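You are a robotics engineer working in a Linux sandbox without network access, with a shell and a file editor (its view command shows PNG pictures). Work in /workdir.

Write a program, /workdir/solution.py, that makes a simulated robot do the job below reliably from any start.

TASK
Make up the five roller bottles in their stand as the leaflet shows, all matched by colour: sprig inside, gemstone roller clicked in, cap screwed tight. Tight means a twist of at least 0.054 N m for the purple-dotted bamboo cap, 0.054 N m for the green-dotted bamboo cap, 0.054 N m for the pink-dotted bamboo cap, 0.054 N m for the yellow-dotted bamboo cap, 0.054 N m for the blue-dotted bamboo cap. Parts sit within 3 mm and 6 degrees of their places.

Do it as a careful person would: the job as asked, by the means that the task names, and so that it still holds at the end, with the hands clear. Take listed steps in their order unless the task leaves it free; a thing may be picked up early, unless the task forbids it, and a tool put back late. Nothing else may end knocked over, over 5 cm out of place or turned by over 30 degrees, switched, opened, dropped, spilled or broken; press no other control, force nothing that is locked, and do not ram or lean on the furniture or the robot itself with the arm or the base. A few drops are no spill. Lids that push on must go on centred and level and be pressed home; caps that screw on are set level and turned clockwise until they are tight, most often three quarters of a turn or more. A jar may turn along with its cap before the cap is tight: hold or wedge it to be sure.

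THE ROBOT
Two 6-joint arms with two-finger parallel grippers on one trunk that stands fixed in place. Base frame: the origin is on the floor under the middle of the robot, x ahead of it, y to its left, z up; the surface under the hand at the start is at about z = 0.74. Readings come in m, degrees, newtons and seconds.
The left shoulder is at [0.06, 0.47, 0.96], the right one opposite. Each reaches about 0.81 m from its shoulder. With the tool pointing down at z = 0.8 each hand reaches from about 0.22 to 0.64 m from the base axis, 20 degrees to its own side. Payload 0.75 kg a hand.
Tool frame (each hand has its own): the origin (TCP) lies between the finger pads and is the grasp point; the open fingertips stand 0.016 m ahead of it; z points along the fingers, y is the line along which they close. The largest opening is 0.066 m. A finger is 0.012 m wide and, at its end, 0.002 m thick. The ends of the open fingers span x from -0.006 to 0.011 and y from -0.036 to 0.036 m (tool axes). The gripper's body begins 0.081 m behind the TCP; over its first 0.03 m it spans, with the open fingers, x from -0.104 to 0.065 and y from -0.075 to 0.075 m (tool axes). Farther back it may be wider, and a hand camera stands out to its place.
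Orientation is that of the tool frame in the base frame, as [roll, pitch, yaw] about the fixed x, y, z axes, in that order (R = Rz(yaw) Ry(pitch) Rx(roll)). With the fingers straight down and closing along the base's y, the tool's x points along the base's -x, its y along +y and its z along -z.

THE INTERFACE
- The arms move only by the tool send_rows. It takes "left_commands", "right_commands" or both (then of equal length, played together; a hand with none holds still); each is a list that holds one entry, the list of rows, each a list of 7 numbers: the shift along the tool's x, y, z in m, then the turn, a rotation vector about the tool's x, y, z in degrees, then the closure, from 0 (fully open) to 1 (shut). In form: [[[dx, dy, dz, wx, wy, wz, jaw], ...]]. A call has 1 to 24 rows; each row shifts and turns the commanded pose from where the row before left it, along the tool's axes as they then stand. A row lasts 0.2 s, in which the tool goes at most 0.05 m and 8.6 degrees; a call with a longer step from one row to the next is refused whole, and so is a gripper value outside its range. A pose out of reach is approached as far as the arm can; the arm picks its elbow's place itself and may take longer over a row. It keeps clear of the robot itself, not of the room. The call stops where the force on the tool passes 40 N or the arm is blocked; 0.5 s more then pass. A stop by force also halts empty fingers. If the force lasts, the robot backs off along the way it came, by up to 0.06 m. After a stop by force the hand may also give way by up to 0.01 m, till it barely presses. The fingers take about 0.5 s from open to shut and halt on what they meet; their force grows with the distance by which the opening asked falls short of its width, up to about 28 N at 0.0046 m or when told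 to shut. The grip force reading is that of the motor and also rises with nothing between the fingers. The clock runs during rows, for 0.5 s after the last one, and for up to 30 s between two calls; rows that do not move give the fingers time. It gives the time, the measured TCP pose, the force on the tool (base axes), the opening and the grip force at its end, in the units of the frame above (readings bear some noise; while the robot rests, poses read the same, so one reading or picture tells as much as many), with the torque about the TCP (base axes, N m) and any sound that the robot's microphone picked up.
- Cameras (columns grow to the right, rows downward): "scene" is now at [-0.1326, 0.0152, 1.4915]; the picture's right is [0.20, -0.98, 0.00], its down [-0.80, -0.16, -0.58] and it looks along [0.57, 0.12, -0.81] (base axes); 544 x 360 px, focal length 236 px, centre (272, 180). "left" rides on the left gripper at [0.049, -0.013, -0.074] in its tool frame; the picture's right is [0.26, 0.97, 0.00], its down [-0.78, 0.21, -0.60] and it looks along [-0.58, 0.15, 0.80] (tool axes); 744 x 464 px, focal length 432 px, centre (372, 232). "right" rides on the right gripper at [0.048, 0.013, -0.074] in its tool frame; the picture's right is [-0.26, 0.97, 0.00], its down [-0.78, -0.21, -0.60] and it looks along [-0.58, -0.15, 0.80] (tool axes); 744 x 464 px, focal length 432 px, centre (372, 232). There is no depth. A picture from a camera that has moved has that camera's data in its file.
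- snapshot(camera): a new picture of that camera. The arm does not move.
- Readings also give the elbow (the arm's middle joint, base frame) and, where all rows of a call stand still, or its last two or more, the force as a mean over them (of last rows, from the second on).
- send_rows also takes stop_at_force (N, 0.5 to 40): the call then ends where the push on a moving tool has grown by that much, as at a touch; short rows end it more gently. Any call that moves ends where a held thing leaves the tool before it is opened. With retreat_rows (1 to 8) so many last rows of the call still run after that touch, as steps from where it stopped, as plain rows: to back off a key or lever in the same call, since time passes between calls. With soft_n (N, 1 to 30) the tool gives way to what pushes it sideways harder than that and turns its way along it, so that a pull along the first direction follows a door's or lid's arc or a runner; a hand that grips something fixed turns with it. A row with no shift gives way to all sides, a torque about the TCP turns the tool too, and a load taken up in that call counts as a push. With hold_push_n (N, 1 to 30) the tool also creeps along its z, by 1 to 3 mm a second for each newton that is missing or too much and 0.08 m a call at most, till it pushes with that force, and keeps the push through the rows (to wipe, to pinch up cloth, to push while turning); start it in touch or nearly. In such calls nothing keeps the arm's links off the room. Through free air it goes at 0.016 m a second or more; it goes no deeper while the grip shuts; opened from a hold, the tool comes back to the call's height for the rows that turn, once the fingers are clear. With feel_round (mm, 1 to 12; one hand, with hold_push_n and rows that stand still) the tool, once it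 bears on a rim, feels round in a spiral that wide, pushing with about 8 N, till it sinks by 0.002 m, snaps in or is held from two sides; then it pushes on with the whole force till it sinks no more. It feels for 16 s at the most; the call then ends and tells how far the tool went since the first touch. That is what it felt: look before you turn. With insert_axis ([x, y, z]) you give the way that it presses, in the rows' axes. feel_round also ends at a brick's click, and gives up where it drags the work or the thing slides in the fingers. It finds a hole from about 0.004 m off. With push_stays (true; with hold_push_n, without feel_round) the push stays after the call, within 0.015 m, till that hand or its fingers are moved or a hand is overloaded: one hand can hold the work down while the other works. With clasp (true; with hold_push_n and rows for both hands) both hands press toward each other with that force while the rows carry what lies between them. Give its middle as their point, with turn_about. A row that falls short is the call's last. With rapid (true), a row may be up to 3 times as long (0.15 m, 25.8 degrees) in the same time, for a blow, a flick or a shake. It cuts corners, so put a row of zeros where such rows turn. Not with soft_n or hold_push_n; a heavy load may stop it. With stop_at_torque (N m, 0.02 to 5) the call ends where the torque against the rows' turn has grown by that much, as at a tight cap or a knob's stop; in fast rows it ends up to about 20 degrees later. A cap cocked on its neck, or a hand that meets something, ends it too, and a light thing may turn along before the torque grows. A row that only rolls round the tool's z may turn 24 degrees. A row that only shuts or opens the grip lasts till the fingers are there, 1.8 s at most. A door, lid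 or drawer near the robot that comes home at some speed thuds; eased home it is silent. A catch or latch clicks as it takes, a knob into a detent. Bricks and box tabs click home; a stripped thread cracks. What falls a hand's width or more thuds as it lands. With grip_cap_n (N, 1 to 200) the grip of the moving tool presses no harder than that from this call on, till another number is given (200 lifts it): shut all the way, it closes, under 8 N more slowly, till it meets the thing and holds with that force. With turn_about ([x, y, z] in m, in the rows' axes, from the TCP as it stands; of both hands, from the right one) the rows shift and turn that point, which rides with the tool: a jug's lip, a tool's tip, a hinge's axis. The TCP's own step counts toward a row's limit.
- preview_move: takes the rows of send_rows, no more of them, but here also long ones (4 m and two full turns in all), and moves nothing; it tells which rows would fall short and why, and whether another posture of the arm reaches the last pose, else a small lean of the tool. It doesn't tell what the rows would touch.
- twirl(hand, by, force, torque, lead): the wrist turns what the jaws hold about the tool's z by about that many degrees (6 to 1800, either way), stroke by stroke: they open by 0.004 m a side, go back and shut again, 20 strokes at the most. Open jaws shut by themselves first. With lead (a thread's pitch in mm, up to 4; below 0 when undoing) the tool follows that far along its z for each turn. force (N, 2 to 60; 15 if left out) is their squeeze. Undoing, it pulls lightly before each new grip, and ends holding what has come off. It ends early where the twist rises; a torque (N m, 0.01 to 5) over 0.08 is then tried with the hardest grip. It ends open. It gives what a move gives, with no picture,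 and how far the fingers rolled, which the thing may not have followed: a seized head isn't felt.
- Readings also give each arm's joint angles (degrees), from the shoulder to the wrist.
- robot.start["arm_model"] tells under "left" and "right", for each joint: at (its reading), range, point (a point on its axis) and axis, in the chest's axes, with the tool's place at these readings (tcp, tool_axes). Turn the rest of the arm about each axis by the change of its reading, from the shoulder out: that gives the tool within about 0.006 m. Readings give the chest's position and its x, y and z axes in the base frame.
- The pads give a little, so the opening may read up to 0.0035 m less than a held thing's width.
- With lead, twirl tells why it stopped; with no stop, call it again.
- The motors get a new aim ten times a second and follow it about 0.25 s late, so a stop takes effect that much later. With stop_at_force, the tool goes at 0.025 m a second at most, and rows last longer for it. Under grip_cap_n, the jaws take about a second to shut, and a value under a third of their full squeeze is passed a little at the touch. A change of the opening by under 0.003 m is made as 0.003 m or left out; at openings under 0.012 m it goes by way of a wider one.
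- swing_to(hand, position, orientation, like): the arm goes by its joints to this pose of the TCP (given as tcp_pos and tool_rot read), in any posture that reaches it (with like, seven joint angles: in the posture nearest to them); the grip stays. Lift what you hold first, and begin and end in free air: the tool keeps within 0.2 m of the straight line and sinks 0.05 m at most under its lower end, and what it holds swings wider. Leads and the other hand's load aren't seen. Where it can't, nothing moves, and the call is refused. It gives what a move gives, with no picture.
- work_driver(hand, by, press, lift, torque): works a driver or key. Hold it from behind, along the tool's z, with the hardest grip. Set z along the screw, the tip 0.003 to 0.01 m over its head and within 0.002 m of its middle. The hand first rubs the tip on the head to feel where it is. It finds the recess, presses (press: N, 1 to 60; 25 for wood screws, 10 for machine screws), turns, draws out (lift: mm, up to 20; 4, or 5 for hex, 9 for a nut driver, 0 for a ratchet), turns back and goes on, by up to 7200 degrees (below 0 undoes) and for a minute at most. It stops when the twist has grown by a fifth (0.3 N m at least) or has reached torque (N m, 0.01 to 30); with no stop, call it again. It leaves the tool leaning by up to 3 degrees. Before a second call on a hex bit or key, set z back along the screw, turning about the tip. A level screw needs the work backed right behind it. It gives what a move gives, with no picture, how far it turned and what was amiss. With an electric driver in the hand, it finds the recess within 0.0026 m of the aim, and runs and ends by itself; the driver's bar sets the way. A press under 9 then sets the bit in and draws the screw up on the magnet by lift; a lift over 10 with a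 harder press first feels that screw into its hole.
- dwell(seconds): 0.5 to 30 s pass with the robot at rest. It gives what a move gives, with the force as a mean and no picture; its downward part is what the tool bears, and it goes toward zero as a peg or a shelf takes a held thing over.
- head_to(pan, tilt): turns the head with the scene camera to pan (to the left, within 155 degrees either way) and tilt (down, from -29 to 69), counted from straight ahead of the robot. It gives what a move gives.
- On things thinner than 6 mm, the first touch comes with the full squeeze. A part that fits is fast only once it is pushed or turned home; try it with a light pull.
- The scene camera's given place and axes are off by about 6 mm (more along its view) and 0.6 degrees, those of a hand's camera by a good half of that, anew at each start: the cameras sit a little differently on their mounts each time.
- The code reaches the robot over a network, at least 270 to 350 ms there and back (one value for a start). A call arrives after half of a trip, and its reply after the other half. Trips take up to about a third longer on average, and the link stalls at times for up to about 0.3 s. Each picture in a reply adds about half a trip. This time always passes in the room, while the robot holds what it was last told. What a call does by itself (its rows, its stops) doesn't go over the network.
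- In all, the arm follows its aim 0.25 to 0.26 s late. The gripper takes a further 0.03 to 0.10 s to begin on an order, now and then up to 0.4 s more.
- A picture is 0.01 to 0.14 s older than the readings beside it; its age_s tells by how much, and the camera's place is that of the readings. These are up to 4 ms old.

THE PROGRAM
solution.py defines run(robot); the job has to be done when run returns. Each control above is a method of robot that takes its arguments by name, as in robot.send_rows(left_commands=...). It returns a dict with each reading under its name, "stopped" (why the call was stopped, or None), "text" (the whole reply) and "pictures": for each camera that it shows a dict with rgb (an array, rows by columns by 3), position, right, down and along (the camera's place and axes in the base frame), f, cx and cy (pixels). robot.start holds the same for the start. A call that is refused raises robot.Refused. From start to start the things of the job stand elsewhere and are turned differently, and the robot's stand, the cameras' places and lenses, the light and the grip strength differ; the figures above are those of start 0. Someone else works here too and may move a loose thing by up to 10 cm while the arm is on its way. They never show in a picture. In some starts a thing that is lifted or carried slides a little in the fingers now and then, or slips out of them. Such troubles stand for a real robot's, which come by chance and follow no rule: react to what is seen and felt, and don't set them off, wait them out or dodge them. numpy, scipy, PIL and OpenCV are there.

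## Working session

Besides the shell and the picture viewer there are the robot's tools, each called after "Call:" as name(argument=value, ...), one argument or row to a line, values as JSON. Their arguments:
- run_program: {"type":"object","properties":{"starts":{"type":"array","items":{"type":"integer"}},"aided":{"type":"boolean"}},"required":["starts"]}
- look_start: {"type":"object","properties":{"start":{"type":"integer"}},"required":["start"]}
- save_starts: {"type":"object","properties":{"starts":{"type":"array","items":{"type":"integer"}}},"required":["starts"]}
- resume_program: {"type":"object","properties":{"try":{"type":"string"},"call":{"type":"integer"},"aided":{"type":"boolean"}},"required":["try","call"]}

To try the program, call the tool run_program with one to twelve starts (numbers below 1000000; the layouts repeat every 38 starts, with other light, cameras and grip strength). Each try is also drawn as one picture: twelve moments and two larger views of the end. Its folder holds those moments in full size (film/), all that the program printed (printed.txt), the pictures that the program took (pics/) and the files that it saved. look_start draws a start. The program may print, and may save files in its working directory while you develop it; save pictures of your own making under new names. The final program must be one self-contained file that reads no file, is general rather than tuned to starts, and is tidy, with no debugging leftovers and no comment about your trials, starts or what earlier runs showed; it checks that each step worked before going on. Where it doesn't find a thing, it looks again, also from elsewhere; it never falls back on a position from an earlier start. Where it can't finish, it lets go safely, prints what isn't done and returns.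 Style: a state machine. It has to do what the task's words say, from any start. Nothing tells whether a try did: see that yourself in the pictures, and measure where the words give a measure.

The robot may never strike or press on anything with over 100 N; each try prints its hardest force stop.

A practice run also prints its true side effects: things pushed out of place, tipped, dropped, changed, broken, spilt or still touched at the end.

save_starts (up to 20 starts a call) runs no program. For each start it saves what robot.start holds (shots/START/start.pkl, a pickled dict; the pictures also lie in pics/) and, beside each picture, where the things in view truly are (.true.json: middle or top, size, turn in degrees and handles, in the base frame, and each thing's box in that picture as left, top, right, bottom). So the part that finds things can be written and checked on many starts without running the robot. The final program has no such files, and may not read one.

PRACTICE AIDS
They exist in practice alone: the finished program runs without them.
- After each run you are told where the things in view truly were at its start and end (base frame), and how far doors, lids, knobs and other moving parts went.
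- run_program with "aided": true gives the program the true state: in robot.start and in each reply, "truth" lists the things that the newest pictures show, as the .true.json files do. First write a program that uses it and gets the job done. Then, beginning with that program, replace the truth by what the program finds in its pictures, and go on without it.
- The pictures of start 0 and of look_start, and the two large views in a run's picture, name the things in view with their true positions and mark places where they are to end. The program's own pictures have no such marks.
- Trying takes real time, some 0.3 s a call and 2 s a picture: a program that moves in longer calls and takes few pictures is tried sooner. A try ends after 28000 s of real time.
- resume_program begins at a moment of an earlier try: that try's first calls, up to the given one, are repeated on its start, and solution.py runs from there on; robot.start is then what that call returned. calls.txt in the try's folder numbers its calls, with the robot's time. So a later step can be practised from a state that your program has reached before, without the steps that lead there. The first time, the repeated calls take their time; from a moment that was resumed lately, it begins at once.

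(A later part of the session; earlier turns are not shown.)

```bash
cd /workdir && cat src/f_plan.py src/g_move.py
```

```text
# ---------------------------------------------------------------- what stands where, and the room that it leaves

OTHER_KIT = [(np.array([0.04, y, TABLE]), np.array([0.6, 1.0, z])) for y, z in ((0.422, 0.001), (0.44, 0.037), (0.57, 0.32))]
ROBOT_DECK = (np.array([-1.0, -1.0, 0.0]), np.array([0.203, 1.0, 0.84]))
FOOT_LEVEL = {BOTTLE.name: HOLE_FLOOR, SPRIG.name: 0.01, ROLLER.name: 0.086, CAP.name: 0.087}
NECK_TOP = HOLE_FLOOR + BOTTLE.length
BRUSH = 0.0012  # the board and its strips are fixed, so the fingers may come that much nearer to them


def box_gap(points, box):
    out = np.maximum(box[0] - points, points - box[1])
    out[:, 2] = points[:, 2] - box[1][2]
    return np.linalg.norm(np.maximum(out, 0), axis=1) + np.minimum(out.max(1), 0)


class World:
    """Loose parts lie in the board's frame; those made up in the stand are kept in the stand's frame."""

    def __init__(self):
        self.loose, self.made, self.stand, self.leaflet = [], {}, None, None

    def in_stand(self, kind, colour):
        return self.made[kind.name, colour].carried(self.stand)

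    def seat(self, kind, colour):
        """The pose in which a part is let go at its place."""
        if kind is BOTTLE or (BOTTLE.name, colour) not in self.made:
            place = apply(self.stand, [HOLE_X, SLOT_Y[colour], 0])
        else:
            place = self.in_stand(BOTTLE, colour).at(BOTTLE.length)
        return standing(kind, colour, place, NECK_TOP - 0.034 if kind is SPRIG else FOOT_LEVEL[kind.name])

    def room(self, without=(), extra=()):
        things = [thing for thing in self.loose if not any(thing is other for other in without)] + list(extra)
        things += [thing.carried(self.stand) for key, thing in self.made.items() if key[0] != SPRIG.name and key not in without]
        return Room(self, things)


class Room:
    """Distances to all that may not be touched; nothing counts as free under an overhang."""

    def __init__(self, world, things):
        self.world, rods = world, [(0, 0, -1, 0, 0, 1, 0.01, 0.01)]
        for thing in things:
            kind = thing.kind
            spans = {BOTTLE: ((0, 0.076, 0.0116), (0.076, 0.088, 0.0075)), ROLLER: ((0, 0.008, 0.005), (0.008, 0.021, 0.0072))}
            for low, high, radius in spans.get(kind, ((0, kind.length, kind.radius),)):
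                rods.append((*thing.at((low + high) / 2), *thing.axis, (high - low) / 2, radius))
        self.rods = np.array(rods)
        self.to_stand = inverse(world.stand) if world.stand is not None else None

    def gaps(self, points):
        low, high = points.min(0) - 0.07, points.max(0) + 0.07
        rods = self.rods[((self.rods[:, :3] > low) & (self.rods[:, :3] < high))[:, :3].all(1)]
        gaps = [np.full(len(points), 0.05)]
        if len(rods):
            d = points[:, None] - rods[:, :3]
            d[..., 2] = np.maximum(d[..., 2], 0)
            along = (d * rods[:, 3:6]).sum(-1)
            a, r = abs(along) - rods[:, 6], np.sqrt(np.maximum((d * d).sum(-1) - along ** 2, 0)) - rods[:, 7]
            gaps.append((np.hypot(np.maximum(a, 0), np.maximum(r, 0)) + np.minimum(np.maximum(a, r), 0)).min(1))
        boxes = [(SPRIG_STRIP, BRUSH), (ROLLER_STRIP, BRUSH)] + [(box, 0.0) for box in OTHER_KIT]
        gaps += [box_gap(points, box) + spare for box, spare in boxes if (box[0] < high).all() and (box[1] > low).all()]
        if self.to_stand is not None:
            gaps.append(box_gap(apply(self.to_stand, points), STAND_BOX))
        if self.world.leaflet is not None:
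            p = apply(inverse(self.world.leaflet[0]), points)
            gaps.append(np.max([0.34 * p[:, 2] - 0.94 * p[:, 0], abs(p[:, 1]) - self.world.leaflet[1], p[:, 2] - 0.27], 0))
        return np.min(gaps, 0)

    def for_hand(self, arm, T, width):
        """The hand's least distance to things, and to the board or table."""
        points = apply(T, hand_points(width))
        outside = (abs(points[:, :2]) - BOARD[1][:2]).max(1)
        floor = (points[:, 2] - np.where(outside < -BRUSH, 0.0, TABLE) - SKIN).min()
        edge = np.where((outside >= -BRUSH) & (points[:, 2] < 0), outside + BRUSH, 1.0).min()
        deck = box_gap(apply(arm.cal.to_base, points), ROBOT_DECK).min()
        return min((self.gaps(points) - SKIN).min(), edge, deck), floor


# ---------------------------------------------------------------- grasps and plans

class Grasp:
    """A way to hold a part: the tool's pose in the part's frame (origin in its middle, z along its axis).

    `lean` is the angle between the fingers and the way to the part's foot; with `ends` the pads close on its ends.
    A `shallow` grasp uses the very tips, which lets the hand slant sideways over a lying part."""

    BITE = {"bottle": 0.0078, "sprig": 0.0025, "roller": 0.0054, "cap": 0.0078}

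    def __init__(self, kind, lean, roll, height, cost=0.0, ends=False, shallow=False):
        self.kind, self.lean, self.roll, self.cost, self.ends, self.shallow = kind, lean, roll, cost, ends, shallow
        sin, cos = np.sin(np.radians(lean)), abs(np.cos(np.radians(lean)))
        beyond = np.clip((self.BITE[kind.name] - 0.005 * cos) / max(sin, 0.4), 0.003, 0.011)
        self.point = np.array([0.004, 0, 0.016 - (0.003 if shallow or (ends and kind is ROLLER) else beyond)])
        R = tool_axes(0, lean, roll + 90 * ends)
        self.T = pose(R, UP * (height - kind.length / 2) - R @ self.point)
        self.width = kind.length if ends else {SPRIG: 0.006, ROLLER: 0.0136 if height > 0.005 else 0.0105}.get(kind, 2 * kind.radius)

    def on(self, thing, spin):
        """The tool's pose. The fingers head toward `spin` on a standing part and slant sideways by it on a lying one."""
        across = turn(thing.axis, spin) @ -UP if thing.lies else level(spin)
        y = unit(np.cross(thing.axis, across))
        return pose(np.array([np.cross(y, thing.axis), y, thing.axis]).T, thing.centre) @ self.T


def fitting_grasps(kind):
    """The grasps from which a part can be put in its place."""
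    if kind is BOTTLE:
        return [Grasp(kind, lean, roll, height, abs(lean - 25) / 25 + roll / 180 + 0.6 * (height > 0.065))
                for lean in (15, 25, 35, 45, 55) for roll in (0, 180) for height in (0.06, 0.069) if roll == 0 or lean > 30]
    if kind is SPRIG:
        return [Grasp(kind, lean, roll, 0.05, abs(lean - 25) / 25 + roll / 120) for lean in (15, 25, 35, 45, 55, 65) for roll in (0, 180)]
    height = 0.0155 if kind is ROLLER else 0.021
    return [Grasp(kind, lean, 180, height, (lean - 38) / 15) for lean in (38, 43, 48)]


def carrying_grasps(kind):
    """Further grasps, good for taking a part somewhere else."""
    height = {BOTTLE: 0.046, SPRIG: 0.04, ROLLER: 0.0135, CAP: 0.015}[kind]
    grasps = [Grasp(kind, lean, roll, height, abs(lean - 90) / 60) for lean in (45, 60, 75, 90, 105, 120, 135, 143) for roll in (0, 180)]
    if kind in (ROLLER, CAP):
        grasps += [Grasp(kind, 90, roll, kind.length / 2, 1.5 if kind is CAP else 3.0, ends=True) for roll in (0, 180)]
    return grasps


def awkward_grasps(kind):
    """Grasps for a part that lies against something."""
    heights = {BOTTLE: (0.03, 0.046, 0.064), SPRIG: (0.03, 0.04, 0.05), ROLLER: (0.002, 0.0135, 0.009, 0.017), CAP: (0.008, 0.015, 0.022)}[kind]
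    return [Grasp(kind, lean, roll, height, 3 + abs(lean - 90) / 60 + 100 * abs(height - heights[1]), shallow=True)
            for lean in (45, 60, 75, 90, 105, 120, 135) for roll in (0, 180) for height in heights]


GRASPS = {kind.name: (fitting_grasps(kind), carrying_grasps(kind), awkward_grasps(kind)) for kind in (BOTTLE, SPRIG, ROLLER, CAP)}
Hold = collections.namedtuple("Hold", "cost arm grasp spin T q opening")
Plan = collections.namedtuple("Plan", "cost pick put goal final")


def posture(arm, T):
    """The better joint angles for a pose, with a cost for nearness to a stretched arm or a straight wrist."""
    best = (np.inf, None)
    for q in arm.cal.joints(T):
        if (q > LOW + 7).all() and (q < HIGH - 7).all() and 27 < q[2] < 160:
            cost = (max(0, 60 - q[2]) / 15) ** 2 + (max(0, 24 - abs(q[4])) / 10) ** 2 + (q[3] / 130) ** 2 + (max(0, abs(q[5]) - 150) / 20) ** 2
            if cost < best[0]:
                best = (cost, q)
    return best


def backed(T):
    """Where the hand waits before it closes in on a grasp."""
    return moved(T, 0.012 * UP - 0.04 * T[:3, 2])


def spins(arm, thing, grasp):
    if thing.lies:
        return (0, -10, 10, -20, 20, -30, 30, -42, 42) if grasp.ends or grasp.shallow else (0,)
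    return bearing(thing.centre - arm.cal.shoulder) + np.arange(-120, 121, 12)


def reachable(arm, thing, grasp):
    """The ways in which the arm reaches a grasp, whatever may be in the way."""
    if not thing.lies and thing.axis[2] * np.cos(np.radians(grasp.lean)) < 0.35:
        return []
    holds = []
    for spin in spins(arm, thing, grasp):
        T = grasp.on(thing, spin)
        cost, q = posture(arm, T)
        if q is not None:
            holds.append(Hold(cost + (abs(spin) / 25 if thing.lies else 0), arm, grasp, spin, T, q, None))
    return holds


def cleared(hold, room, gaps=(0.005, 0.0028, 0.0016), picking=True):
    """The hold with the opening that leaves most room and with the cost of what is lacking; None if it doesn't fit."""
    best = None
    for gap in gaps:
        opening = hold.grasp.width + 2 * gap
        space, floor = room.for_hand(hold.arm, hold.T, opening)
        if floor < (-0.001 if hold.grasp.kind is SPRIG or hold.grasp.shallow else 0.0006) or space < -0.003:
            continue
        if picking and space > 0.0005:
            space = min(space, *(room.for_hand(hold.arm, blend(hold.T, backed(hold.T), t), opening)[0] for t in (0.4, 1.0)))
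        cost = hold.cost + (max(0, 0.0042 - space) / 0.0015) ** 2 + max(0, 0.0006 - floor) / 0.001 + (gap < 0.0025) * picking * 2
        if space > 0.0005 and (best is None or cost < best.cost):
            best = hold._replace(cost=cost, opening=opening)
        if space > 0.0035:
            break
    return best


def cheapest(holds, check, most=1):
    """The best few holds that pass a check which can only add to their cost."""
    passed = []
    for hold in sorted(holds, key=lambda hold: hold.cost):
        if len(passed) >= most and hold.cost >= passed[most - 1].cost:
            break
        hold = check(hold)
        if hold:
            passed = sorted(passed + [hold], key=lambda hold: hold.cost)
    return passed[:most]


class Planner:
    """Finds how to get a loose part to its place: straight there, or by putting it down where it can be taken better."""

    def __init__(self, world, arms, thing, shunned=()):
        self.world, self.arms, self.thing, self.shunned = world, arms, thing, shunned
        self.fitting, self.carrying, self.awkward = GRASPS[thing.kind.name]
        self.room_now, self.room_without = world.room(), world.room(without=[thing])
        self.fits = {}

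    def fitting_hold(self, arm, grasp):
        """The best hold at the part's place in the stand."""
        if (arm, grasp) not in self.fits:
            seat = self.world.seat(self.thing.kind, self.thing.colour or "pink")
            room = self.world.room(without=[self.thing, (BOTTLE.name, self.thing.colour), (ROLLER.name, self.thing.colour)])
            holds = [hold._replace(cost=1.5 * hold.cost + grasp.cost) for hold in reachable(arm, seat, grasp)
                     if posture(arm, moved(hold.T, 0.045 * UP))[1] is not None]
            self.fits[arm, grasp] = (cheapest(holds, lambda hold: cleared(hold, room, (0.003,), False)) or [None])[0]
        return self.fits[arm, grasp]

    def picks(self, arm, grasp):
        holds = reachable(arm, self.thing, grasp)
        holds = [hold._replace(cost=hold.cost + 3 * sum(abs(hold.q - q).max() < 12 for side, q in self.shunned if side == arm.side)) for hold in holds]
        return cheapest(holds, lambda hold: cleared(hold, self.room_now))

    def direct(self):
        plans = []
        for arm, grasp in itertools.product(self.arms, self.fitting if self.thing.colour else []):
            for pick in self.picks(arm, grasp):
                put = self.fitting_hold(arm, grasp)
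                if put:
                    plans.append(Plan(pick.cost + put.cost, pick, put, self.world.seat(self.thing.kind, self.thing.colour), True))
        return min(plans, key=lambda plan: plan.cost, default=None)

    def all_picks(self):
        holds = []
        for grasps in self.carrying + self.fitting, self.awkward:
            if all(hold.cost > 3 for hold in holds):
                holds += [pick._replace(cost=pick.cost + grasp.cost + 0.8 * (grasp in self.fitting and self.thing.lies))
                          for arm in self.arms for grasp in grasps for pick in self.picks(arm, grasp)]
        return sorted(holds, key=lambda hold: hold.cost)

    def resting(self, place, heading):
        if self.thing.kind is BOTTLE and heading is None:
            return standing(BOTTLE, self.thing.colour, place, 0.0)
        return lying(self.thing.kind, self.thing.colour, place, heading, 0.0)

    def free_places(self):
        places = np.array([(x, y, 0.005) for x in np.arange(-0.11, 0.12, 0.03) for y in np.arange(-0.28, 0.29, 0.035)])
        return places[self.room_without.gaps(places) > self.thing.kind.radius + 0.01]

    def is_free(self, goal):
        points = goal.points()[::4]
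        return self.room_without.gaps(points).min() > 0.008 and (abs(points[:, :2]) < BOARD[1][:2] - 0.012).all()

    def best_put(self, picks, goal, limit):
        """The cheapest of the picks that can also set the part down in the goal pose, as (cost, pick, put)."""
        best = (limit, None, None)
        for pick in picks:
            if pick.cost >= best[0]:
                break
            if np.linalg.norm(goal.centre - pick.arm.cal.shoulder) < 0.8:
                holds = [hold for hold in reachable(pick.arm, goal, pick.grasp) if hold.cost + pick.cost < best[0]]
                for put in cheapest(holds, lambda hold: cleared(hold, self.room_without, (0.004,), False)):
                    best = min(best, (pick.cost + put.cost, pick, put), key=lambda option: option[0])
        return best

    def staged(self, picks):
        """A plan that sets the part down so that the next grasp can take it to its place."""
        upright = self.thing.kind is BOTTLE and not self.thing.lies
        goals = []
        for arm in self.arms:
            fits = sorted(filter(None, (self.fitting_hold(arm, grasp) for grasp in self.fitting)), key=lambda hold: hold.cost)
            fits = fits[:2] if upright else [fit for fit in fits if 35 <= fit.grasp.lean <= 55][:3]
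            for fit, place in itertools.product(fits, self.free_places()):
                toward = bearing(arm.cal.shoulder - place)
                for heading in [None] if upright else toward + np.arange(-75, 76, 25):
                    goal = self.resting(place, heading)
                    T = fit.grasp.on(goal, toward + 180 if upright else 0)
                    cost, q = posture(arm, T)
                    cost += fit.cost + 2 * np.linalg.norm(place - self.thing.centre) + 2 * np.linalg.norm(place - fit.T[:3, 3])
                    if q is not None:
                        goals.append((Hold(cost, arm, fit.grasp, 0, T, q, None), goal))
        best, limit = None, 25.0
        for take, goal in sorted(goals, key=lambda pair: pair[0].cost):
            if take.cost + picks[0].cost >= limit - 0.2:
                break
            take = self.is_free(goal) and cleared(take, self.room_without, (0.007,))
            if take:
                cost, pick, put = self.best_put(picks, goal, limit - take.cost)
                if pick:
                    limit = cost + take.cost
                    best = Plan(limit + 3, pick, put, goal, False)
        return best

    def nearer(self, picks, toward):
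        """A plan that merely sets the part down in the open, near a point."""
        best, limit = None, 25.0
        for place in sorted(self.free_places(), key=lambda place: np.linalg.norm(place - toward)):
            detour = 25 * np.linalg.norm(place - toward) + 60 * max(0, 0.04 - self.room_without.gaps(place[None])[0])
            for heading in [None] if self.thing.kind is BOTTLE and not self.thing.lies else range(0, 360, 30):
                goal = self.resting(place, heading)
                if detour + picks[0].cost < limit and np.linalg.norm(goal.centre - self.thing.centre) > 0.03 and self.is_free(goal):
                    cost, pick, put = self.best_put(picks, goal, limit - detour)
                    if pick:
                        limit = cost + detour
                        best = Plan(limit + 8, pick, put, goal, False)
        return best

    def plan(self):
        direct = self.direct()
        if direct and direct.cost < 4.5:
            return direct
        picks = self.all_picks()[:14]
        if not picks:
            return None
        plans = [plan for plan in (direct, self.staged(picks)) if plan]
        if not plans or min(plan.cost for plan in plans) > 14:
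            between = sum(arm.cal.shoulder for arm in self.arms) / 2
            plans.append(self.nearer(picks, np.array([-0.04, between[1], 0.0])))
        return min(filter(None, plans), key=lambda plan: plan.cost, default=None)


# ---------------------------------------------------------------- getting about and looking

PARKED = np.array([8.0, -25.0, 110.0, 0.0, 75.0, 0.0])
# Views of the left half of the work area: the spot (x, y), heading off the arm's own, tilt, distance and roll.
SURVEY = [(0.0, 0.1, 0, 25, 0.33, 0), (0.0, 0.25, 10, 20, 0.33, -20), (0.1, 0.3, 30, 30, 0.33, 0), (0.1, 0.12, -20, 30, 0.31, 30),
          (-0.08, 0.0, 0, 15, 0.3, 60), (-0.1, 0.15, 0, 10, 0.28, -90), (-0.08, 0.33, 20, 10, 0.3, 90), (0.0, 0.2, 0, -5, 0.24, 150),
          (0.05, 0.36, 20, 20, 0.3, -60), (0.15, 0.2, 0, 25, 0.3, -10), (-0.03, 0.1, -50, 40, 0.26, 0), (-0.03, 0.2, 50, 35, 0.26, -40)]


def facing(arm, target, heading, tilt, distance, roll):
    """The tool pose whose camera looks at the target from that far, `tilt` degrees off straight down."""
    R = tool_axes(heading, tilt, roll + 90)
    return pose(R, target - R[:, 2] * distance) @ inverse(arm.cal.mount)


def survey_postures(arm, shift):
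    sign = -MIRROR[arm.side]
    for x, y, heading, tilt, distance, roll in SURVEY:
        target = np.array([x, y * sign, 0.0]) + shift
        for ease in range(8):
            T = facing(arm, target, bearing(target - arm.cal.shoulder) + sign * heading * (1 - ease / 8), tilt + 4 * ease, distance, sign * roll)
            T[2, 3] = max(T[2, 3], 0.15)
            options = [q for q in arm.cal.joints(T) if (q > LOW + 8).all() and (q < HIGH - 8).all() and q[2] > 30 and q[4] > 10]
            if options:
                yield options[0]
                break


def viewpoint(arm, room, sights, target, wish):
    """Joint angles for a close look at a target; wish(direction to the camera) gives a cost. None if there are none."""
    options = []
    for heading, tilt, distance, roll in itertools.product(range(0, 360, 24), (8, 22, 36, 50, 62), (0.19, 0.24, 0.3), (0, 90, 180, -90)):
        T = facing(arm, target, heading, tilt, distance, roll)
        cost, q = posture(arm, T)
        if q is not None:
            back = -(T @ arm.cal.mount)[:3, 2]
            options.append(Hold(0.3 * cost + 15 * distance + wish(back) + abs(q - arm.q).max() / 120, arm, None, back, T, q, distance))

    def check(hold):
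        if min(room.for_hand(arm, hold.T, OPENING)) > 0.02:
            blocked = sights.gaps(target + hold.spin * np.linspace(0.025, hold.opening, 24)[:, None]).min() < 0.008
            return hold._replace(cost=hold.cost + 4 * blocked)

    return next((hold.q for hold in cheapest(options, check)), None)


def column(arm, q, height):
    """Joint angles that lift the tool to a height, drawn toward the shoulder as far as the reach demands."""
    T, path, drawn = arm.cal.tool(q), [q], 0.0
    inward, rise = unit((arm.cal.shoulder - T[:3, 3]) * [1, 1, 0]), height - T[2, 3]
    for lift in np.linspace(0, rise, int(np.ceil(max(rise, 0) / 0.025)) + 1)[1:]:
        while not (options := [p for p in arm.cal.joints(moved(T, lift * UP + drawn * inward)) if p[2] > min(q[2] - 3, 36)]):
            drawn += 0.004
        path.append(min(options, key=lambda p: abs(p - path[-1]).max()))
    return path


def joint_line(arm, a, b):
    n = int(np.ceil(max(abs(b - a).max() / 6, np.linalg.norm(arm.cal.tool(a)[:3, 3] - arm.cal.tool(b)[:3, 3]) / 0.03, 1)))
    return list(np.linspace(a, b, n + 1))


def free_way(arm, room, goal, held):
    """A way up, across and down to the goal's joint angles that keeps the hand and its load clear."""
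    def space(q):
        if (q < LOW + 1).any() or (q > HIGH - 1).any():
            return -1.0
        T = arm.cal.tool(q)
        gaps = list(room.for_hand(arm, T, arm.width))
        if held is not None:
            points = held.carried(T).points()[::3]
            gaps += [room.gaps(points).min(), (points[:, 2] - ground(points)).min()]
        return min(gaps)

    best = (-np.inf, None)
    for height in (-1.0, 0.05, 0.08, 0.11, 0.14, 0.17, 0.2, 0.24, 0.28, 0.33):
        up, down = column(arm, arm.q, height), column(arm, goal, height)
        across = joint_line(arm, up[-1], down[-1])
        spare = [space(q) - (0.03 if across[0][4] * across[-1][4] < 0 else 0.016) for q in across]
        for leg in up, down:
            spare += [space(q) - min(0.003, space(leg[0]) - 0.001) for q in leg[1:]]
        best = max(best, (min(spare), (up, across, down[::-1])), key=lambda option: option[0])
        if best[0] > 0:
            break
    if best[0] < -0.006:
        raise Trouble("there is no free way")
    return best[1]


def travel(arm, room, goal, held=None):
    up, across, down = free_way(arm, room, goal, held)
    if len(up) > 1:
        arm.trace(up)
    if across[0][4] * across[-1][4] > 0 or not arm.swing(across[-1]):
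        arm.trace(joint_line(arm, arm.q, across[-1]))
    if abs(arm.q - across[-1]).max() > 5 and not arm.swing(across[-1]):
        raise Trouble("the arm didn't get where it was sent")
    if len(down) > 1:
        arm.trace([arm.q] + down[1:])


def carrying(held, goal, like):
    """The tool pose, as near as may be to the given one, that puts a held part in the goal pose."""
    now = like[:3, :3] @ held.axis
    R = turn(np.cross(now, goal.axis), np.degrees(np.arccos(np.clip(now @ goal.axis, -1, 1)))) @ like[:3, :3]
    return pose(R, goal.centre - R @ held.centre)


def between_pads(held, grasp):
    """A part (tool axes) as the closing pads centre and align it."""
    flat = np.array([1.0, 0.0, 1.0])
    return Thing(held.kind, held.colour, held.centre * flat, held.axis * (1 - flat if grasp.ends else flat))


def close_in(arm, T, point):
    """Brings the open fingers from the waiting pose round a part."""
    near = blend(T, backed(T), 0.4)
    arm.line(near, 0.012)
    arm.place(point, apply(near, point), 0.001, 0.002, 4)
    arm.glide(apply(T, point) + 0.002 * UP - apply(arm.T, point))
    arm.place(point, apply(T, point), 0.0007, 0.0006)
    if np.linalg.norm(apply(arm.T, point) - apply(T, point)) > 0.003:
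        raise Trouble("the fingers didn't get round the part")


def lower(arm, point, height):
    """Lowers a point of the tool toward a height until something stops it; gives the height reached."""
    over = apply(arm.T, point)
    for _ in range(20):
        now = apply(arm.T, point)
        step = min(0.004, now[2] - height + 0.001)
        if step < 0.002:
            break
        arm.glide(np.r_[0.4 * (over - now)[:2], -step], step=0.002)
        if now[2] - apply(arm.T, point)[2] < 0.3 * step:
            break
    return apply(arm.T, point)[2]


def stroke_for(arm, room, cap):
    """The grasp and the joint angles, from first to last, of the longest clockwise stroke that the arm can give a cap."""
    best = (0.0, None, [])
    for lean, roll in (0, 0), (14, 180), (14, 0), (26, 180), (26, 0), (38, 180), (38, 0), (48, 180):
        grasp, run = Grasp(CAP, lean, roll, 0.019), []
        for spin in bearing(cap.centre - arm.cal.shoulder) + np.arange(360 if lean == 0 else 144, -361 if lean == 0 else -145, -8):
            T = grasp.on(cap, spin)
            q = posture(arm, T)[1]
            fits = q is not None and q[2] > 48 and q[4] > 20 and abs(q[5]) < 160 and room.for_hand(arm, T, grasp.width + 0.008)[0] > 0.003
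            run = (run if run and abs(q - run[-1]).max() < 25 else []) + [q] if fits else []
            worth = min(len(run), 24) * (1 - lean / 150)
            if worth > best[0]:
                best = (worth, grasp, run[-24:])
    return best
```

```bash
cd /workdir && cat src/h_job.py; cat src/y_dev.py
```

```text
# ---------------------------------------------------------------- the job

WORK_AREA = ((-0.21, -0.41), (0.23, 0.43))
ORDER = (BOTTLE, SPRIG, ROLLER, CAP)
LEAST_MATCH = {BOTTLE: 0.3, SPRIG: 0.3, ROLLER: 0.53, CAP: 0.42}
SQUEEZE = {BOTTLE: 20, SPRIG: 5, ROLLER: 200, CAP: 200}
MOUTH = {BOTTLE: STAND_TOP, SPRIG: NECK_TOP, ROLLER: NECK_TOP, CAP: NECK_TOP + 0.014}
ENTERED = {BOTTLE: STAND_TOP - 0.01, SPRIG: NECK_TOP - 0.026, ROLLER: NECK_TOP - 0.003, CAP: NECK_TOP - 0.003}
FEELING = [0 * UP] + [level(heading) * radius for radius, step in ((0.0011, 60), (0.0022, 45)) for heading in range(0, 360, step)]
CAP_HOME, THREAD_LEAD, TIGHT_TWIST, SCREW_PUSH = 0.082, 0.0033, 0.085, 10.0
MOST_FAILURES = 8

State = enum.Enum("State", "CALIBRATE SURVEY CHOOSE LOCATE PLAN PICK SET_DOWN INSERT PRESS VERIFY SCREW INSPECT RECOVER FINISH DONE")


class Job:
    """The state machine: each state is the method of that name and returns the next state."""

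    def __init__(self, robot):
        self.robot, self.world = robot, World()
        self.arms = [Arm(self, side) for side in ("left", "right")]
        self.arm = self.thing = self.held = self.way = self.picture = None
        self.failures, self.shunned, self.tight, self.given_up = collections.Counter(), [], set(), set()
        self.surveys, self.putting_back, self.inspections = 0, False, 0

    def run(self, state=State.CALIBRATE):
        while state is not State.DONE:
            dev(self, "state", state)
            try:
                state = getattr(self, state.name.lower())()
            except (Trouble, self.robot.Refused) as trouble:
                print(f"{state.name.lower()} ({self.thing}): {trouble}")
                dev(self, "trouble", trouble)
                self.failures[str(self.thing)] += 1
                hopeless = state is State.FINISH or sum(self.failures.values()) > 10 * MOST_FAILURES
                state = State.RECOVER if not hopeless else State.DONE if state is State.FINISH else State.FINISH

    # ------------------------------------------------------------ helpers

    def call(self, name, **arguments):
        reply = getattr(self.robot, name)(**arguments)
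        dev(self, "call", name, reply)
        if "clock" in reply:
            for arm in self.arms:
                arm.read(reply)
        return reply

    def use(self, arm):
        """Makes this the working arm and sends the other out of the way."""
        for other in self.arms:
            if other is not arm and abs(other.q - PARKED).max() > 5:
                travel(other, self.world.room(), PARKED)
        self.arm = arm

    def nearest_arm(self, point):
        return min(self.arms, key=lambda arm: np.linalg.norm(point - arm.cal.shoulder))

    def watch(self, target, wish, without=()):
        """A close picture of a target, by the working arm if that can see it well."""
        room = self.world.room()
        for arm in sorted(self.arms, key=lambda arm: np.linalg.norm(target - arm.cal.shoulder) - 0.08 * (arm is self.arm)):
            q = viewpoint(arm, room, self.world.room(without), target, wish)
            if q is not None:
                self.use(arm)
                arm.open()
                travel(arm, room, q)
                return arm.look()
        raise Trouble("no place to look from")

    def watch_slot(self, colour, height, back):
        """A close picture of a place in the stand from that side; it also tells where the stand and its bottle are now."""
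        target = apply(self.world.stand, [HOLE_X, SLOT_Y[colour], height])
        picture = self.watch(target, lambda way: 4 * np.linalg.norm(way - unit(back)), [(kind.name, colour) for kind in ORDER])
        stand, count = fit_stand(self.world.stand, [picture], fine=False)
        dev(self, "stand", stand, count)
        if count == 0:
            raise Trouble("the stand isn't where it was")
        self.world.stand = stand
        bottle, match = still_there(self.world.seat(BOTTLE, colour), [picture])
        dev(self, "seen", bottle, match)
        if match < LEAST_MATCH[BOTTLE] or np.linalg.norm(bottle.centre - self.world.seat(BOTTLE, colour).centre) > 0.003:
            return picture, None
        return picture, bottle

    def height_on(self, bottle, kind, picture):
        """The height of the foot of a roller or cap on its bottle, and how well it matches there."""
        guesses = [standing(kind, bottle.colour, bottle.centre, height) for height in np.arange(0.08, 0.1, 0.001)]
        thing = max(guesses, key=Sight([picture], guesses[8], fine=False).score)
        thing = Sight([picture], thing).fit(thing, [UP, unit(np.cross(UP, thing.centre - picture.T[:3, 3]))])
        match = Sight([picture], thing, fine=False).match(thing)
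        dev(self, "seen", thing, match)
        return thing.foot[2], match

    def carry(self, goal, like):
        """Takes the held part over a pose, sees how it sits in the fingers, and gives the tool's pose for the goal."""
        arm = self.arm
        travel(arm, self.world.room(), arm.joints(moved(carrying(self.held, goal, like.T), 0.012 * UP), like.q), self.held)
        self.picture = arm.look()
        if arm.width < self.way.pick.grasp.width - 0.006:
            raise Trouble("it slipped out of the fingers")
        held, match = in_hand(self.held, self.picture)
        dev(self, "held", held, match)
        if match > 0.3 and not self.way.pick.grasp.ends:
            self.held = held
        return carrying(self.held, goal, like.T)

    def let_go(self, gap, away):
        arm = self.arm
        arm.open(arm.width + 2 * gap)
        self.held = None
        arm.glide(0.012 * unit(away[:3, 3] - arm.T[:3, 3]))
        arm.trace([arm.q, *column(arm, arm.q, arm.T[2, 3] + 0.03)[1:]])

    # ------------------------------------------------------------ states

    def calibrate(self):
        for arm in self.arms:
            if not arm.swing(PARKED):
                raise Trouble("an arm can't get out of the head's view")
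        for pan, tilt in (0, 50), (15, 55), (-15, 45), (0, 60):
            self.call("head_to", pan=pan, tilt=tilt)
            board, match = find_board(Picture(self.call("snapshot", camera="scene")["pictures"]["scene"]))
            dev(self, "board", board, match)
            if match > 0.4:
                for arm in self.arms:
                    arm.cal = Calibration(arm.side, board, arm.mount)
                return State.SURVEY
        print("The work board doesn't show; nothing is done.")
        return State.DONE

    def survey(self):
        """Looks the whole work area over, which also calibrates the arms, and notes where everything is."""
        world, pictures = self.world, []
        shift = level(100 * self.surveys) * 0.03 * (self.surveys > 0)
        self.surveys += 1
        for arm in sorted(self.arms, key=lambda arm: arm is not self.arm):
            self.use(arm)
            arm.open()
            taken = []
            for q in survey_postures(arm, shift):
                travel(arm, world.room(), q)
                taken.append(arm.look())
            if len(arm.cal.views) < 6:
                raise Trouble("too little of the board's grid showed")
            pictures += [arm.placed(picture) for picture in taken]
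        world.leaflet = find_leaflet(pictures) or world.leaflet
        world.stand = find_stand(pictures, WORK_AREA)
        if world.stand is None:
            raise Trouble("the stand doesn't show")
        world.loose = []
        for kind in ORDER:
            missing = [colour for colour in COLOURS if (kind.name, colour) not in world.made]
            if kind in (BOTTLE, SPRIG):
                found = [pair for colour in missing for pair in search(kind, colour, pictures, WORK_AREA, 3)[:1]]
            else:
                found = search(kind, None, pictures, WORK_AREA, 16)[:len(missing) + 1] if missing else []
            for thing, match in found:
                thing.colour = thing.colour or colour_of(thing, pictures)
                dev(self, "seen", thing, match)
                if match > LEAST_MATCH[kind]:
                    world.loose.append(thing)
        return State.CHOOSE

    def choose(self):
        """The leaflet's order: all bottles, all sprigs, all rollers, all caps; of each, the hardest to reach first."""
        world = self.world
        for kind in ORDER:
            for colour in COLOURS:
                if self.failures[f"{colour} {kind.name}"] >= MOST_FAILURES:
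                    self.given_up.add(colour)
                if kind is CAP and (CAP.name, colour) in world.made and colour not in self.tight | self.given_up:
                    self.thing = world.in_stand(CAP, colour)
                    return State.SCREW
            wanted = [colour for colour in COLOURS if (kind.name, colour) not in world.made and colour not in self.given_up]
            if not wanted:
                continue
            things = [thing for thing in world.loose if thing.kind is kind and thing.colour in wanted + [None]]
            things = [thing for thing in things if self.failures[str(thing)] < MOST_FAILURES]
            if not things:
                self.failures.update(2 * [f"{colour} {kind.name}" for colour in wanted])
                return State.SURVEY

            def reach(thing):
                seat = world.seat(kind, thing.colour).centre
                return np.linalg.norm(seat - (self.arms[0] if kind is BOTTLE else self.nearest_arm(seat)).cal.shoulder)

            self.thing = min(things, key=lambda thing: (self.failures[str(thing)], -reach(thing) if thing.colour else -9))
            return State.LOCATE
        self.thing = None
        return State.INSPECT

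    def locate(self):
        """Takes a close look at the chosen part, and a second from elsewhere if it isn't just as expected."""
        old, kind = self.thing, self.thing.kind
        target = old.at(kind.length / 2 + kind.mark)
        best = unit(UP + 0.7 * old.axis) if old.colour is None else UP if old.lies else None
        self.picture = self.watch(target, lambda way: 4 * (abs(way[2] - 0.75) if best is None else np.linalg.norm(way - best)), [old])
        pictures = [self.picture]
        thing, match = still_there(old, pictures)
        thing.colour = thing.colour or colour_of(thing, pictures)
        dev(self, "seen", thing, match)
        if match < LEAST_MATCH[kind] or np.linalg.norm(thing.foot - old.foot) > 0.0025 or self.failures[str(old)]:
            first = unit(self.picture.T[:3, 3] - target)
            pictures.append(self.watch(target, lambda way: 8 * abs(np.linalg.norm(way - first) - 0.7), [old]))
            others = [other for other in self.world.loose if other is not old]
            found = [refined(thing, pictures)] + search(kind, old.colour, pictures, (target[:2] - 0.04, target[:2] + 0.04), 3)
            found = [pair for pair in found if all(np.linalg.norm(pair[0].centre - other.centre) > 0.008 for other in others)]
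            thing, match = max(found, key=lambda pair: pair[1], default=(thing, 0.0))
            thing.colour = colour_of(thing, pictures) or old.colour if kind in (ROLLER, CAP) else old.colour
            dev(self, "seen", thing, match)
        self.world.loose.remove(old)
        if match < LEAST_MATCH[kind]:
            self.failures[str(old)] += 1
            return State.SURVEY
        self.world.loose.append(thing)
        self.thing = thing
        return State.CHOOSE if thing.colour != old.colour else State.PLAN

    def plan(self):
        self.way = Planner(self.world, self.arms, self.thing, self.shunned).plan()
        dev(self, "plan", self.way)
        if self.way is None:
            raise Trouble("there is no way to take it")
        return State.PICK

    def pick(self):
        pick, thing = self.way.pick, self.thing
        arm, grasp = pick.arm, pick.grasp
        self.use(arm)
        arm.open(pick.opening)
        travel(arm, self.world.room(), arm.joints(backed(pick.T), pick.q))
        picture = arm.look()
        if views_of(thing, [picture]):
            seen, match = still_there(thing, [picture])
            dev(self, "seen", seen, match)
            if match < 0.6 * LEAST_MATCH[thing.kind] and not self.failures[str(thing)]:
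                raise Trouble("it isn't where it was")
            seen, match = still_there(thing, [picture, self.picture])
            dev(self, "seen", seen, match)
            if match > LEAST_MATCH[thing.kind]:
                thing.centre, thing.axis = seen.centre, seen.axis
        self.shunned.append((arm.side, pick.q))
        close_in(arm, grasp.on(thing, pick.spin), grasp.point)
        arm.shut(SQUEEZE[thing.kind])
        dev(self, "gripped")
        if not -0.0045 < arm.width - grasp.width < 0.003:
            raise Trouble("the fingers closed on something else")
        self.held, self.putting_back = between_pads(thing.carried(inverse(arm.T)), grasp), False
        self.world.loose.remove(thing)
        arm.glide(UP * (0.026 if thing.kind is SPRIG else 0.012))
        self.shunned.pop()
        return State.INSERT if self.way.final else State.SET_DOWN

    def set_down(self):
        arm, goal, put = self.arm, self.way.goal, self.way.put
        T = self.carry(Thing(goal.kind, goal.colour, goal.centre + 0.015 * UP, goal.axis), put)
        arm.line(moved(T, -0.008 * UP), 0.01)
        arm.place(self.held.centre, goal.centre + 0.005 * UP, 0.0015, 0.002, 3)
        lower(arm, self.held.centre, goal.centre[2] + 0.0005)
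        arm.press(arm.q, self.held.centre, 0)
        self.thing = Thing(goal.kind, goal.colour, np.r_[apply(arm.T, self.held.centre)[:2], goal.centre[2]], goal.axis)
        self.world.loose.append(self.thing)
        self.let_go((put.opening - put.grasp.width) / 2, backed(arm.T))
        self.failures[f"moving {self.thing}"] += 0.25
        return State.LOCATE if self.failures[f"moving {self.thing}"] < 1 else State.CHOOSE

    def insert(self):
        """Lowers the part into or onto its place, feeling round for the opening if it meets the rim."""
        arm, kind, colour = self.arm, self.thing.kind, self.thing.colour
        seat = self.world.seat(kind, colour)
        T = self.carry(standing(kind, colour, seat.centre, MOUTH[kind] + 0.006), self.way.put)
        dev(self, "target", seat)
        arm.line(T, 0.006)
        for offset in FEELING:
            over = np.r_[seat.centre[:2], MOUTH[kind] + 0.003] + offset
            arm.place(self.held.foot, over, 0.001 if kind is SPRIG else 0.0005, 0.0015)
            height = lower(arm, self.held.foot, seat.foot[2] - 0.002 * (kind is CAP))
            dev(self, "lowered", offset, height)
            if height < ENTERED[kind]:
                break
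            arm.glide(over - apply(arm.T, self.held.foot))
        else:
            raise Trouble("it doesn't go in")
        if kind in (ROLLER, CAP):
            return State.PRESS
        arm.press(arm.q, self.held.foot, 0)
        self.world.made[kind.name, colour] = seat.carried(inverse(self.world.stand))
        self.let_go(0.003, moved(arm.T, UP))
        return State.VERIFY

    def press(self):
        """Presses a roller until it clicks, or a cap onto the start of its thread."""
        arm, kind, foot = self.arm, self.thing.kind, self.held.foot
        self.world.made[kind.name, self.thing.colour] = self.world.seat(kind, self.thing.colour).carried(inverse(self.world.stand))
        self.held, q = None, arm.q
        for force in (4, 8, 11, 14, 17, 20, 24, 28) if kind is ROLLER else (3, 6):
            text = arm.press(q, foot, force)["text"]
            dev(self, "pressed", force, foot)
            if "snap" in text or "click" in text:
                break
        arm.press(arm.q, foot, 0)
        self.let_go(0.003, moved(arm.T, UP))
        return State.VERIFY

    def verify(self):
        """Looks at the part in its place."""
        world, kind, colour = self.world, self.thing.kind, self.thing.colour
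        del world.made[kind.name, colour]
        world.made[kind.name, colour] = world.seat(kind, colour).carried(inverse(world.stand))
        picture, bottle = self.watch_slot(colour, 0.06, (-1, 0, 0.8))
        placed = bottle is not None
        if placed:
            world.made[BOTTLE.name, colour] = bottle.carried(inverse(world.stand))
        if placed and kind in (ROLLER, CAP):
            height, match = self.height_on(bottle, kind, picture)
            placed = match > 0.3 and height < FOOT_LEVEL[kind.name] + 0.004
        if not placed:
            del world.made[kind.name, colour]
            self.failures[str(self.thing)] += 1
            return State.SURVEY
        return State.CHOOSE

    def screw(self):
        """Turns a cap stroke by stroke, pressing its bottle into the stand, until the twist has risen twice running."""
        colour, world = self.thing.colour, self.world
        room = world.room(without=[(kind.name, colour) for kind in ORDER])
        cap = standing(CAP, colour, world.in_stand(BOTTLE, colour).centre, CAP_HOME + 0.002)
        (_, grasp, path), arm = max(((stroke_for(arm, room, cap), arm) for arm in self.arms), key=lambda pair: pair[0][0])
        dev(self, "stroke", arm, grasp, path)
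        if len(path) < 3:
            raise Trouble("there is no room to turn it")
        self.use(arm)
        first = arm.cal.tool(path[0])
        arm.open(grasp.width + 0.008)
        travel(arm, world.room(), arm.joints(backed(first), path[0]))
        close_in(arm, first, grasp.point)
        turned, rises = 0.0, 0
        while rises < 2 and turned < 1300:
            arm.shut(SQUEEZE[CAP])
            if abs(arm.width - grasp.width) > 0.004:
                raise Trouble("the fingers closed on something else")
            start = arm.T
            arm.press(arm.q, grasp.point, SCREW_PUSH)
            stopped = arm.trace(path, grasp.point, SCREW_PUSH, stop_at_torque=TIGHT_TWIST)["stopped"]
            angle = -rotvec(arm.T[:3, :3] @ start[:3, :3].T)[2] % 360
            angle = angle if angle < 300 else 0.0
            turned += angle
            dev(self, "turned", angle, stopped, grasp.point)
            rises = rises + 1 if stopped and turned > 400 else 0
            arm.press(arm.q, grasp.point, 0)
            arm.open(grasp.width + 0.008)
            if rises < 2:
                arm.trace([arm.q] + path[:int(angle / 8) + 1][::-1])
                arm.place(grasp.point, apply(first, grasp.point), 0.0008, 0.0015, 4)
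        self.let_go(0.0, moved(arm.T, UP))
        picture, bottle = self.watch_slot(colour, 0.08, (-1, 0, 0.6))
        if rises < 2 or bottle is None or self.height_on(bottle, CAP, picture)[0] > CAP_HOME + 0.002:
            raise Trouble("the cap isn't tight")
        self.tight.add(colour)
        return State.CHOOSE

    def inspect(self):
        return State.FINISH

    def recover(self):
        """Puts back what the hand still holds, gets it clear, and looks anew."""
        arm = self.arm
        if arm is None:
            return State.CALIBRATE
        lost = self.held is not None and arm.width < self.way.pick.grasp.width - 0.006
        if self.held is not None and not lost and not self.putting_back:
            self.putting_back, self.way = True, self.way._replace(put=self.way.pick, goal=self.thing, final=False)
            return State.SET_DOWN
        lost = self.held is not None
        self.let_go(0.004, backed(arm.T))
        return State.SURVEY if lost or self.thing is None or self.world.stand is None else State.CHOOSE

    def finish(self):
        self.use(None)
        for colour in COLOURS:
            missing = [kind.name for kind in ORDER if (kind.name, colour) not in self.world.made]
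            if missing or colour not in self.tight:
                print(f"Not done, {colour}: " + (", ".join(missing) + " not in place" if missing else "cap not known to be tight"))
        return State.DONE


def run(robot):
    Job(robot).run()

import pickle,time,os,traceback
np.set_printoptions(precision=1,suppress=True,linewidth=220)
LOG=open('log.txt','w')
NAMES=dict(purple=('lavender','amethyst','purple'),green=('rosemary','jade','green'),pink=('heather','rose q','pink'),yellow=('goldenrod','citrine','yellow'),blue=('cornflower','lapis','blue-d'))
class D: n=0;truth={};origin=None;pics=0;meta=[];t0=time.time()
def log(*a): print(*a,file=LOG,flush=True)
def mm(v): return '['+' '.join('%.1f'%x for x in np.asarray(v)*1000)+']'
def true_of(kind,colour,near=None):
    c=[(k,t) for k,t in D.truth.items() if any(k.startswith(NAMES[c_]) for c_ in ([colour] if colour else NAMES)) and (kind.name if kind is not ROLLER else 'ball') in k]
    if not c or D.origin is None: return None
    o=[(np.array(t['centre'])-D.origin,t['yaw'],t['tilt'],t['n'],k) for k,t in c]
    return min(o,key=lambda x:np.linalg.norm(x[0]-near) if near is not None else 0)
def vs(t):
    r=true_of(t.kind,t.colour,t.centre)
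    return '' if r is None else ' err %s tilt %s%s%s'%(mm(t.centre-r[0]),r[2],'' if r[3]==D.n else ' (old)','' if t.colour else ' '+r[4][:6])
GLOBALS={id(v):k for k,v in list(globals().items()) if isinstance(v,Kind)}
ALLG=[g for v in GRASPS.values() for l in v for g in l]
def dump(obj,path,robot):
    class P(pickle.Pickler):
        def persistent_id(self,o):
            if o is robot: return 'robot'
            if id(o) in GLOBALS: return 'g:'+GLOBALS[id(o)]
            if isinstance(o,type) and globals().get(o.__name__) is o and o.__module__==Job.__module__: return 'g:'+o.__name__
    with open(path,'wb') as f: P(f).dump(obj)
def load(path,robot):
    class U(pickle.Unpickler):
        def persistent_load(self,i): return robot if i=='robot' else globals()[i[2:]]
    return U(open(path,'rb')).load()
_placed=Arm.look
def _look(self):
    p=_placed(self);j=self.rig
    D.meta.append(dict({k:v for k,v in p.__dict__.items() if k not in('rgb','hidden')},n=D.n,i=D.pics,state=D.state,thing=j.thing and (j.thing.kind.name,j.thing.colour,j.thing.centre,j.thing.axis),held=j.held and (j.held.centre,j.held.axis),stand=j.world.stand,truth={k:t for k,t in D.truth.items() if t['n']==D.n},origin=D.origin))
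    return p
Arm.look=_look
def hs(h): return '%s%s%d/%d%+d q3=%d q5=%d'%(h.arm.side[0],'E' if h.grasp.ends else 'S' if h.grasp.shallow else '',h.grasp.lean,h.grasp.roll//180,h.spin,h.q[2],h.q[4])
def dev(j,what,*a):
    arm=j.arm
    if what=='call':
        D.n+=1;r=a[1];D.pics+=a[0]=='snapshot'
        for t in r.get('truth') or []: D.truth[t['name']]=dict(t,n=D.n)
        if r.get('stopped'): log(D.n,' STOP',r['stopped'][:90])
        elif a[0]!='snapshot':
            for l in r.get('text','').split('\n'):
                if l.strip() and not l.startswith(('left','right','clock','chest','head pan','truth')): log(D.n,' TEXT',l[:200])
    elif what=='state':
        D.state=a[0].name
        if a[0] is not State.CHOOSE: log(D.n,D.state,j.thing,'t=%d'%(time.time()-D.t0))
        if a[0] in(State.CHOOSE,State.FINISH):
            pic,way,j.picture,j.way=j.picture,j.way,None,None;dump((j,D.n,D.truth,D.origin),'ck_%d.pkl'%D.n,j.robot);j.picture,j.way=pic,way
            pickle.dump(D.meta,open('meta.pkl','wb'))
    elif what=='trouble': log(D.n,' TROUBLE',a[0],'| w %.1f'%(arm.width*1000) if arm else '',mm(arm.T[:3,3]) if arm else '',arm.q if arm else '')
    elif what=='board':
        p=a[0][:3,3];D.origin=np.r_[np.round((p[:2]-[0.425,-0.015])/0.05)*0.05+[0.425,-0.015],0.749];log(' board',mm(p),'%.2f'%a[1])
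    elif what=='seen': log(D.n,'  seen',a[0],mm(a[0].centre),a[0].axis*10,'m %.2f'%a[1],vs(a[0]))
    elif what=='stand':
        t=D.truth.get('roller bottle stand');log(D.n,'  stand',mm(a[0][:2,3]),'%.1f'%bearing(a[0][:3,0]),a[1],t and (mm(np.array(t['centre'])-D.origin),t['yaw']+90))
    elif what=='plan': p=a[0];log('  plan',p and ('%.1f'%p.cost,hs(p.pick),'open %.1f'%(p.pick.opening*1000),hs(p.put),mm(p.goal.centre),p.final))
    elif what=='gripped': log(D.n,'  grip w %.1f f %.1f'%(arm.width*1000,arm.squeeze),'miss',mm(arm.T[:3,3]-j.way.pick.grasp.on(j.thing,j.way.pick.spin)[:3,3]))
    elif what=='held':
        T=j.picture.tool;log(D.n,'  held m %.2f'%a[1],'foot moved',mm(T[:3,:3]@(a[0].foot-j.held.foot)),'turn %.1f'%np.degrees(np.cross(j.held.axis,a[0].axis)[1]),vs(a[0].carried(T)),'prior',vs(j.held.carried(T)))
    elif what=='target':
        if a[0].kind is not BOTTLE:
            b=j.world.in_stand(BOTTLE,a[0].colour);s,m=still_there(b,[j.picture]);log('  bottle now',mm(s.centre-b.centre),'m %.2f'%m,vs(b))
        s,c=fit_stand(j.world.stand,[j.picture]);log('  stand now',mm(apply(s,[HOLE_X,SLOT_Y[a[0].colour],0])-apply(j.world.stand,[HOLE_X,SLOT_Y[a[0].colour],0])),c)
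    elif what=='lowered': log(D.n,'  lowered',mm(a[0][:2]),'z %.1f'%(a[1]*1000),mm(apply(arm.T,j.held.foot)[:2]-j.world.seat(j.thing.kind,j.thing.colour).centre[:2]),arm.force)
    elif what=='pressed': log(D.n,'  press',a[0],mm(apply(arm.T,a[1])),arm.force)
    elif what=='stroke': log('  stroke',a[0].side,a[1] and (a[1].lean,a[1].roll,len(a[2]),a[2][0],a[2][-1]))
    elif what=='turned':
        s=''
        if AIDED:
            j.call('snapshot',camera=arm.side);c,b=(true_of(k,j.thing.colour) for k in(CAP,BOTTLE))
            if c and b: s='cap %s %d bottle %d tilt %d rel %d%s'%(mm(c[0]),c[1],b[1],b[2],(b[1]-c[1])%360,'' if c[3]==b[3]==D.n else ' (old)')
        log(D.n,'  turned %.0f'%a[0],bool(a[1]),mm(apply(arm.T,a[2])),arm.force,'Mz %.2f'%arm.torque[2],s)
def run(robot):
    global AIDED
    AIDED='truth' in robot.start
    try:
        if RESUME:
            j,D.n,D.truth,D.origin=load('/workdir/runs/'+RESUME,robot);j.run(State.CHOOSE)
        else: Job(robot).run()
    except Exception: log(traceback.format_exc());raise
    finally: pickle.dump(D.meta,open('meta.pkl','wb'));log('END',D.n,'t=%d'%(time.time()-D.t0))
```

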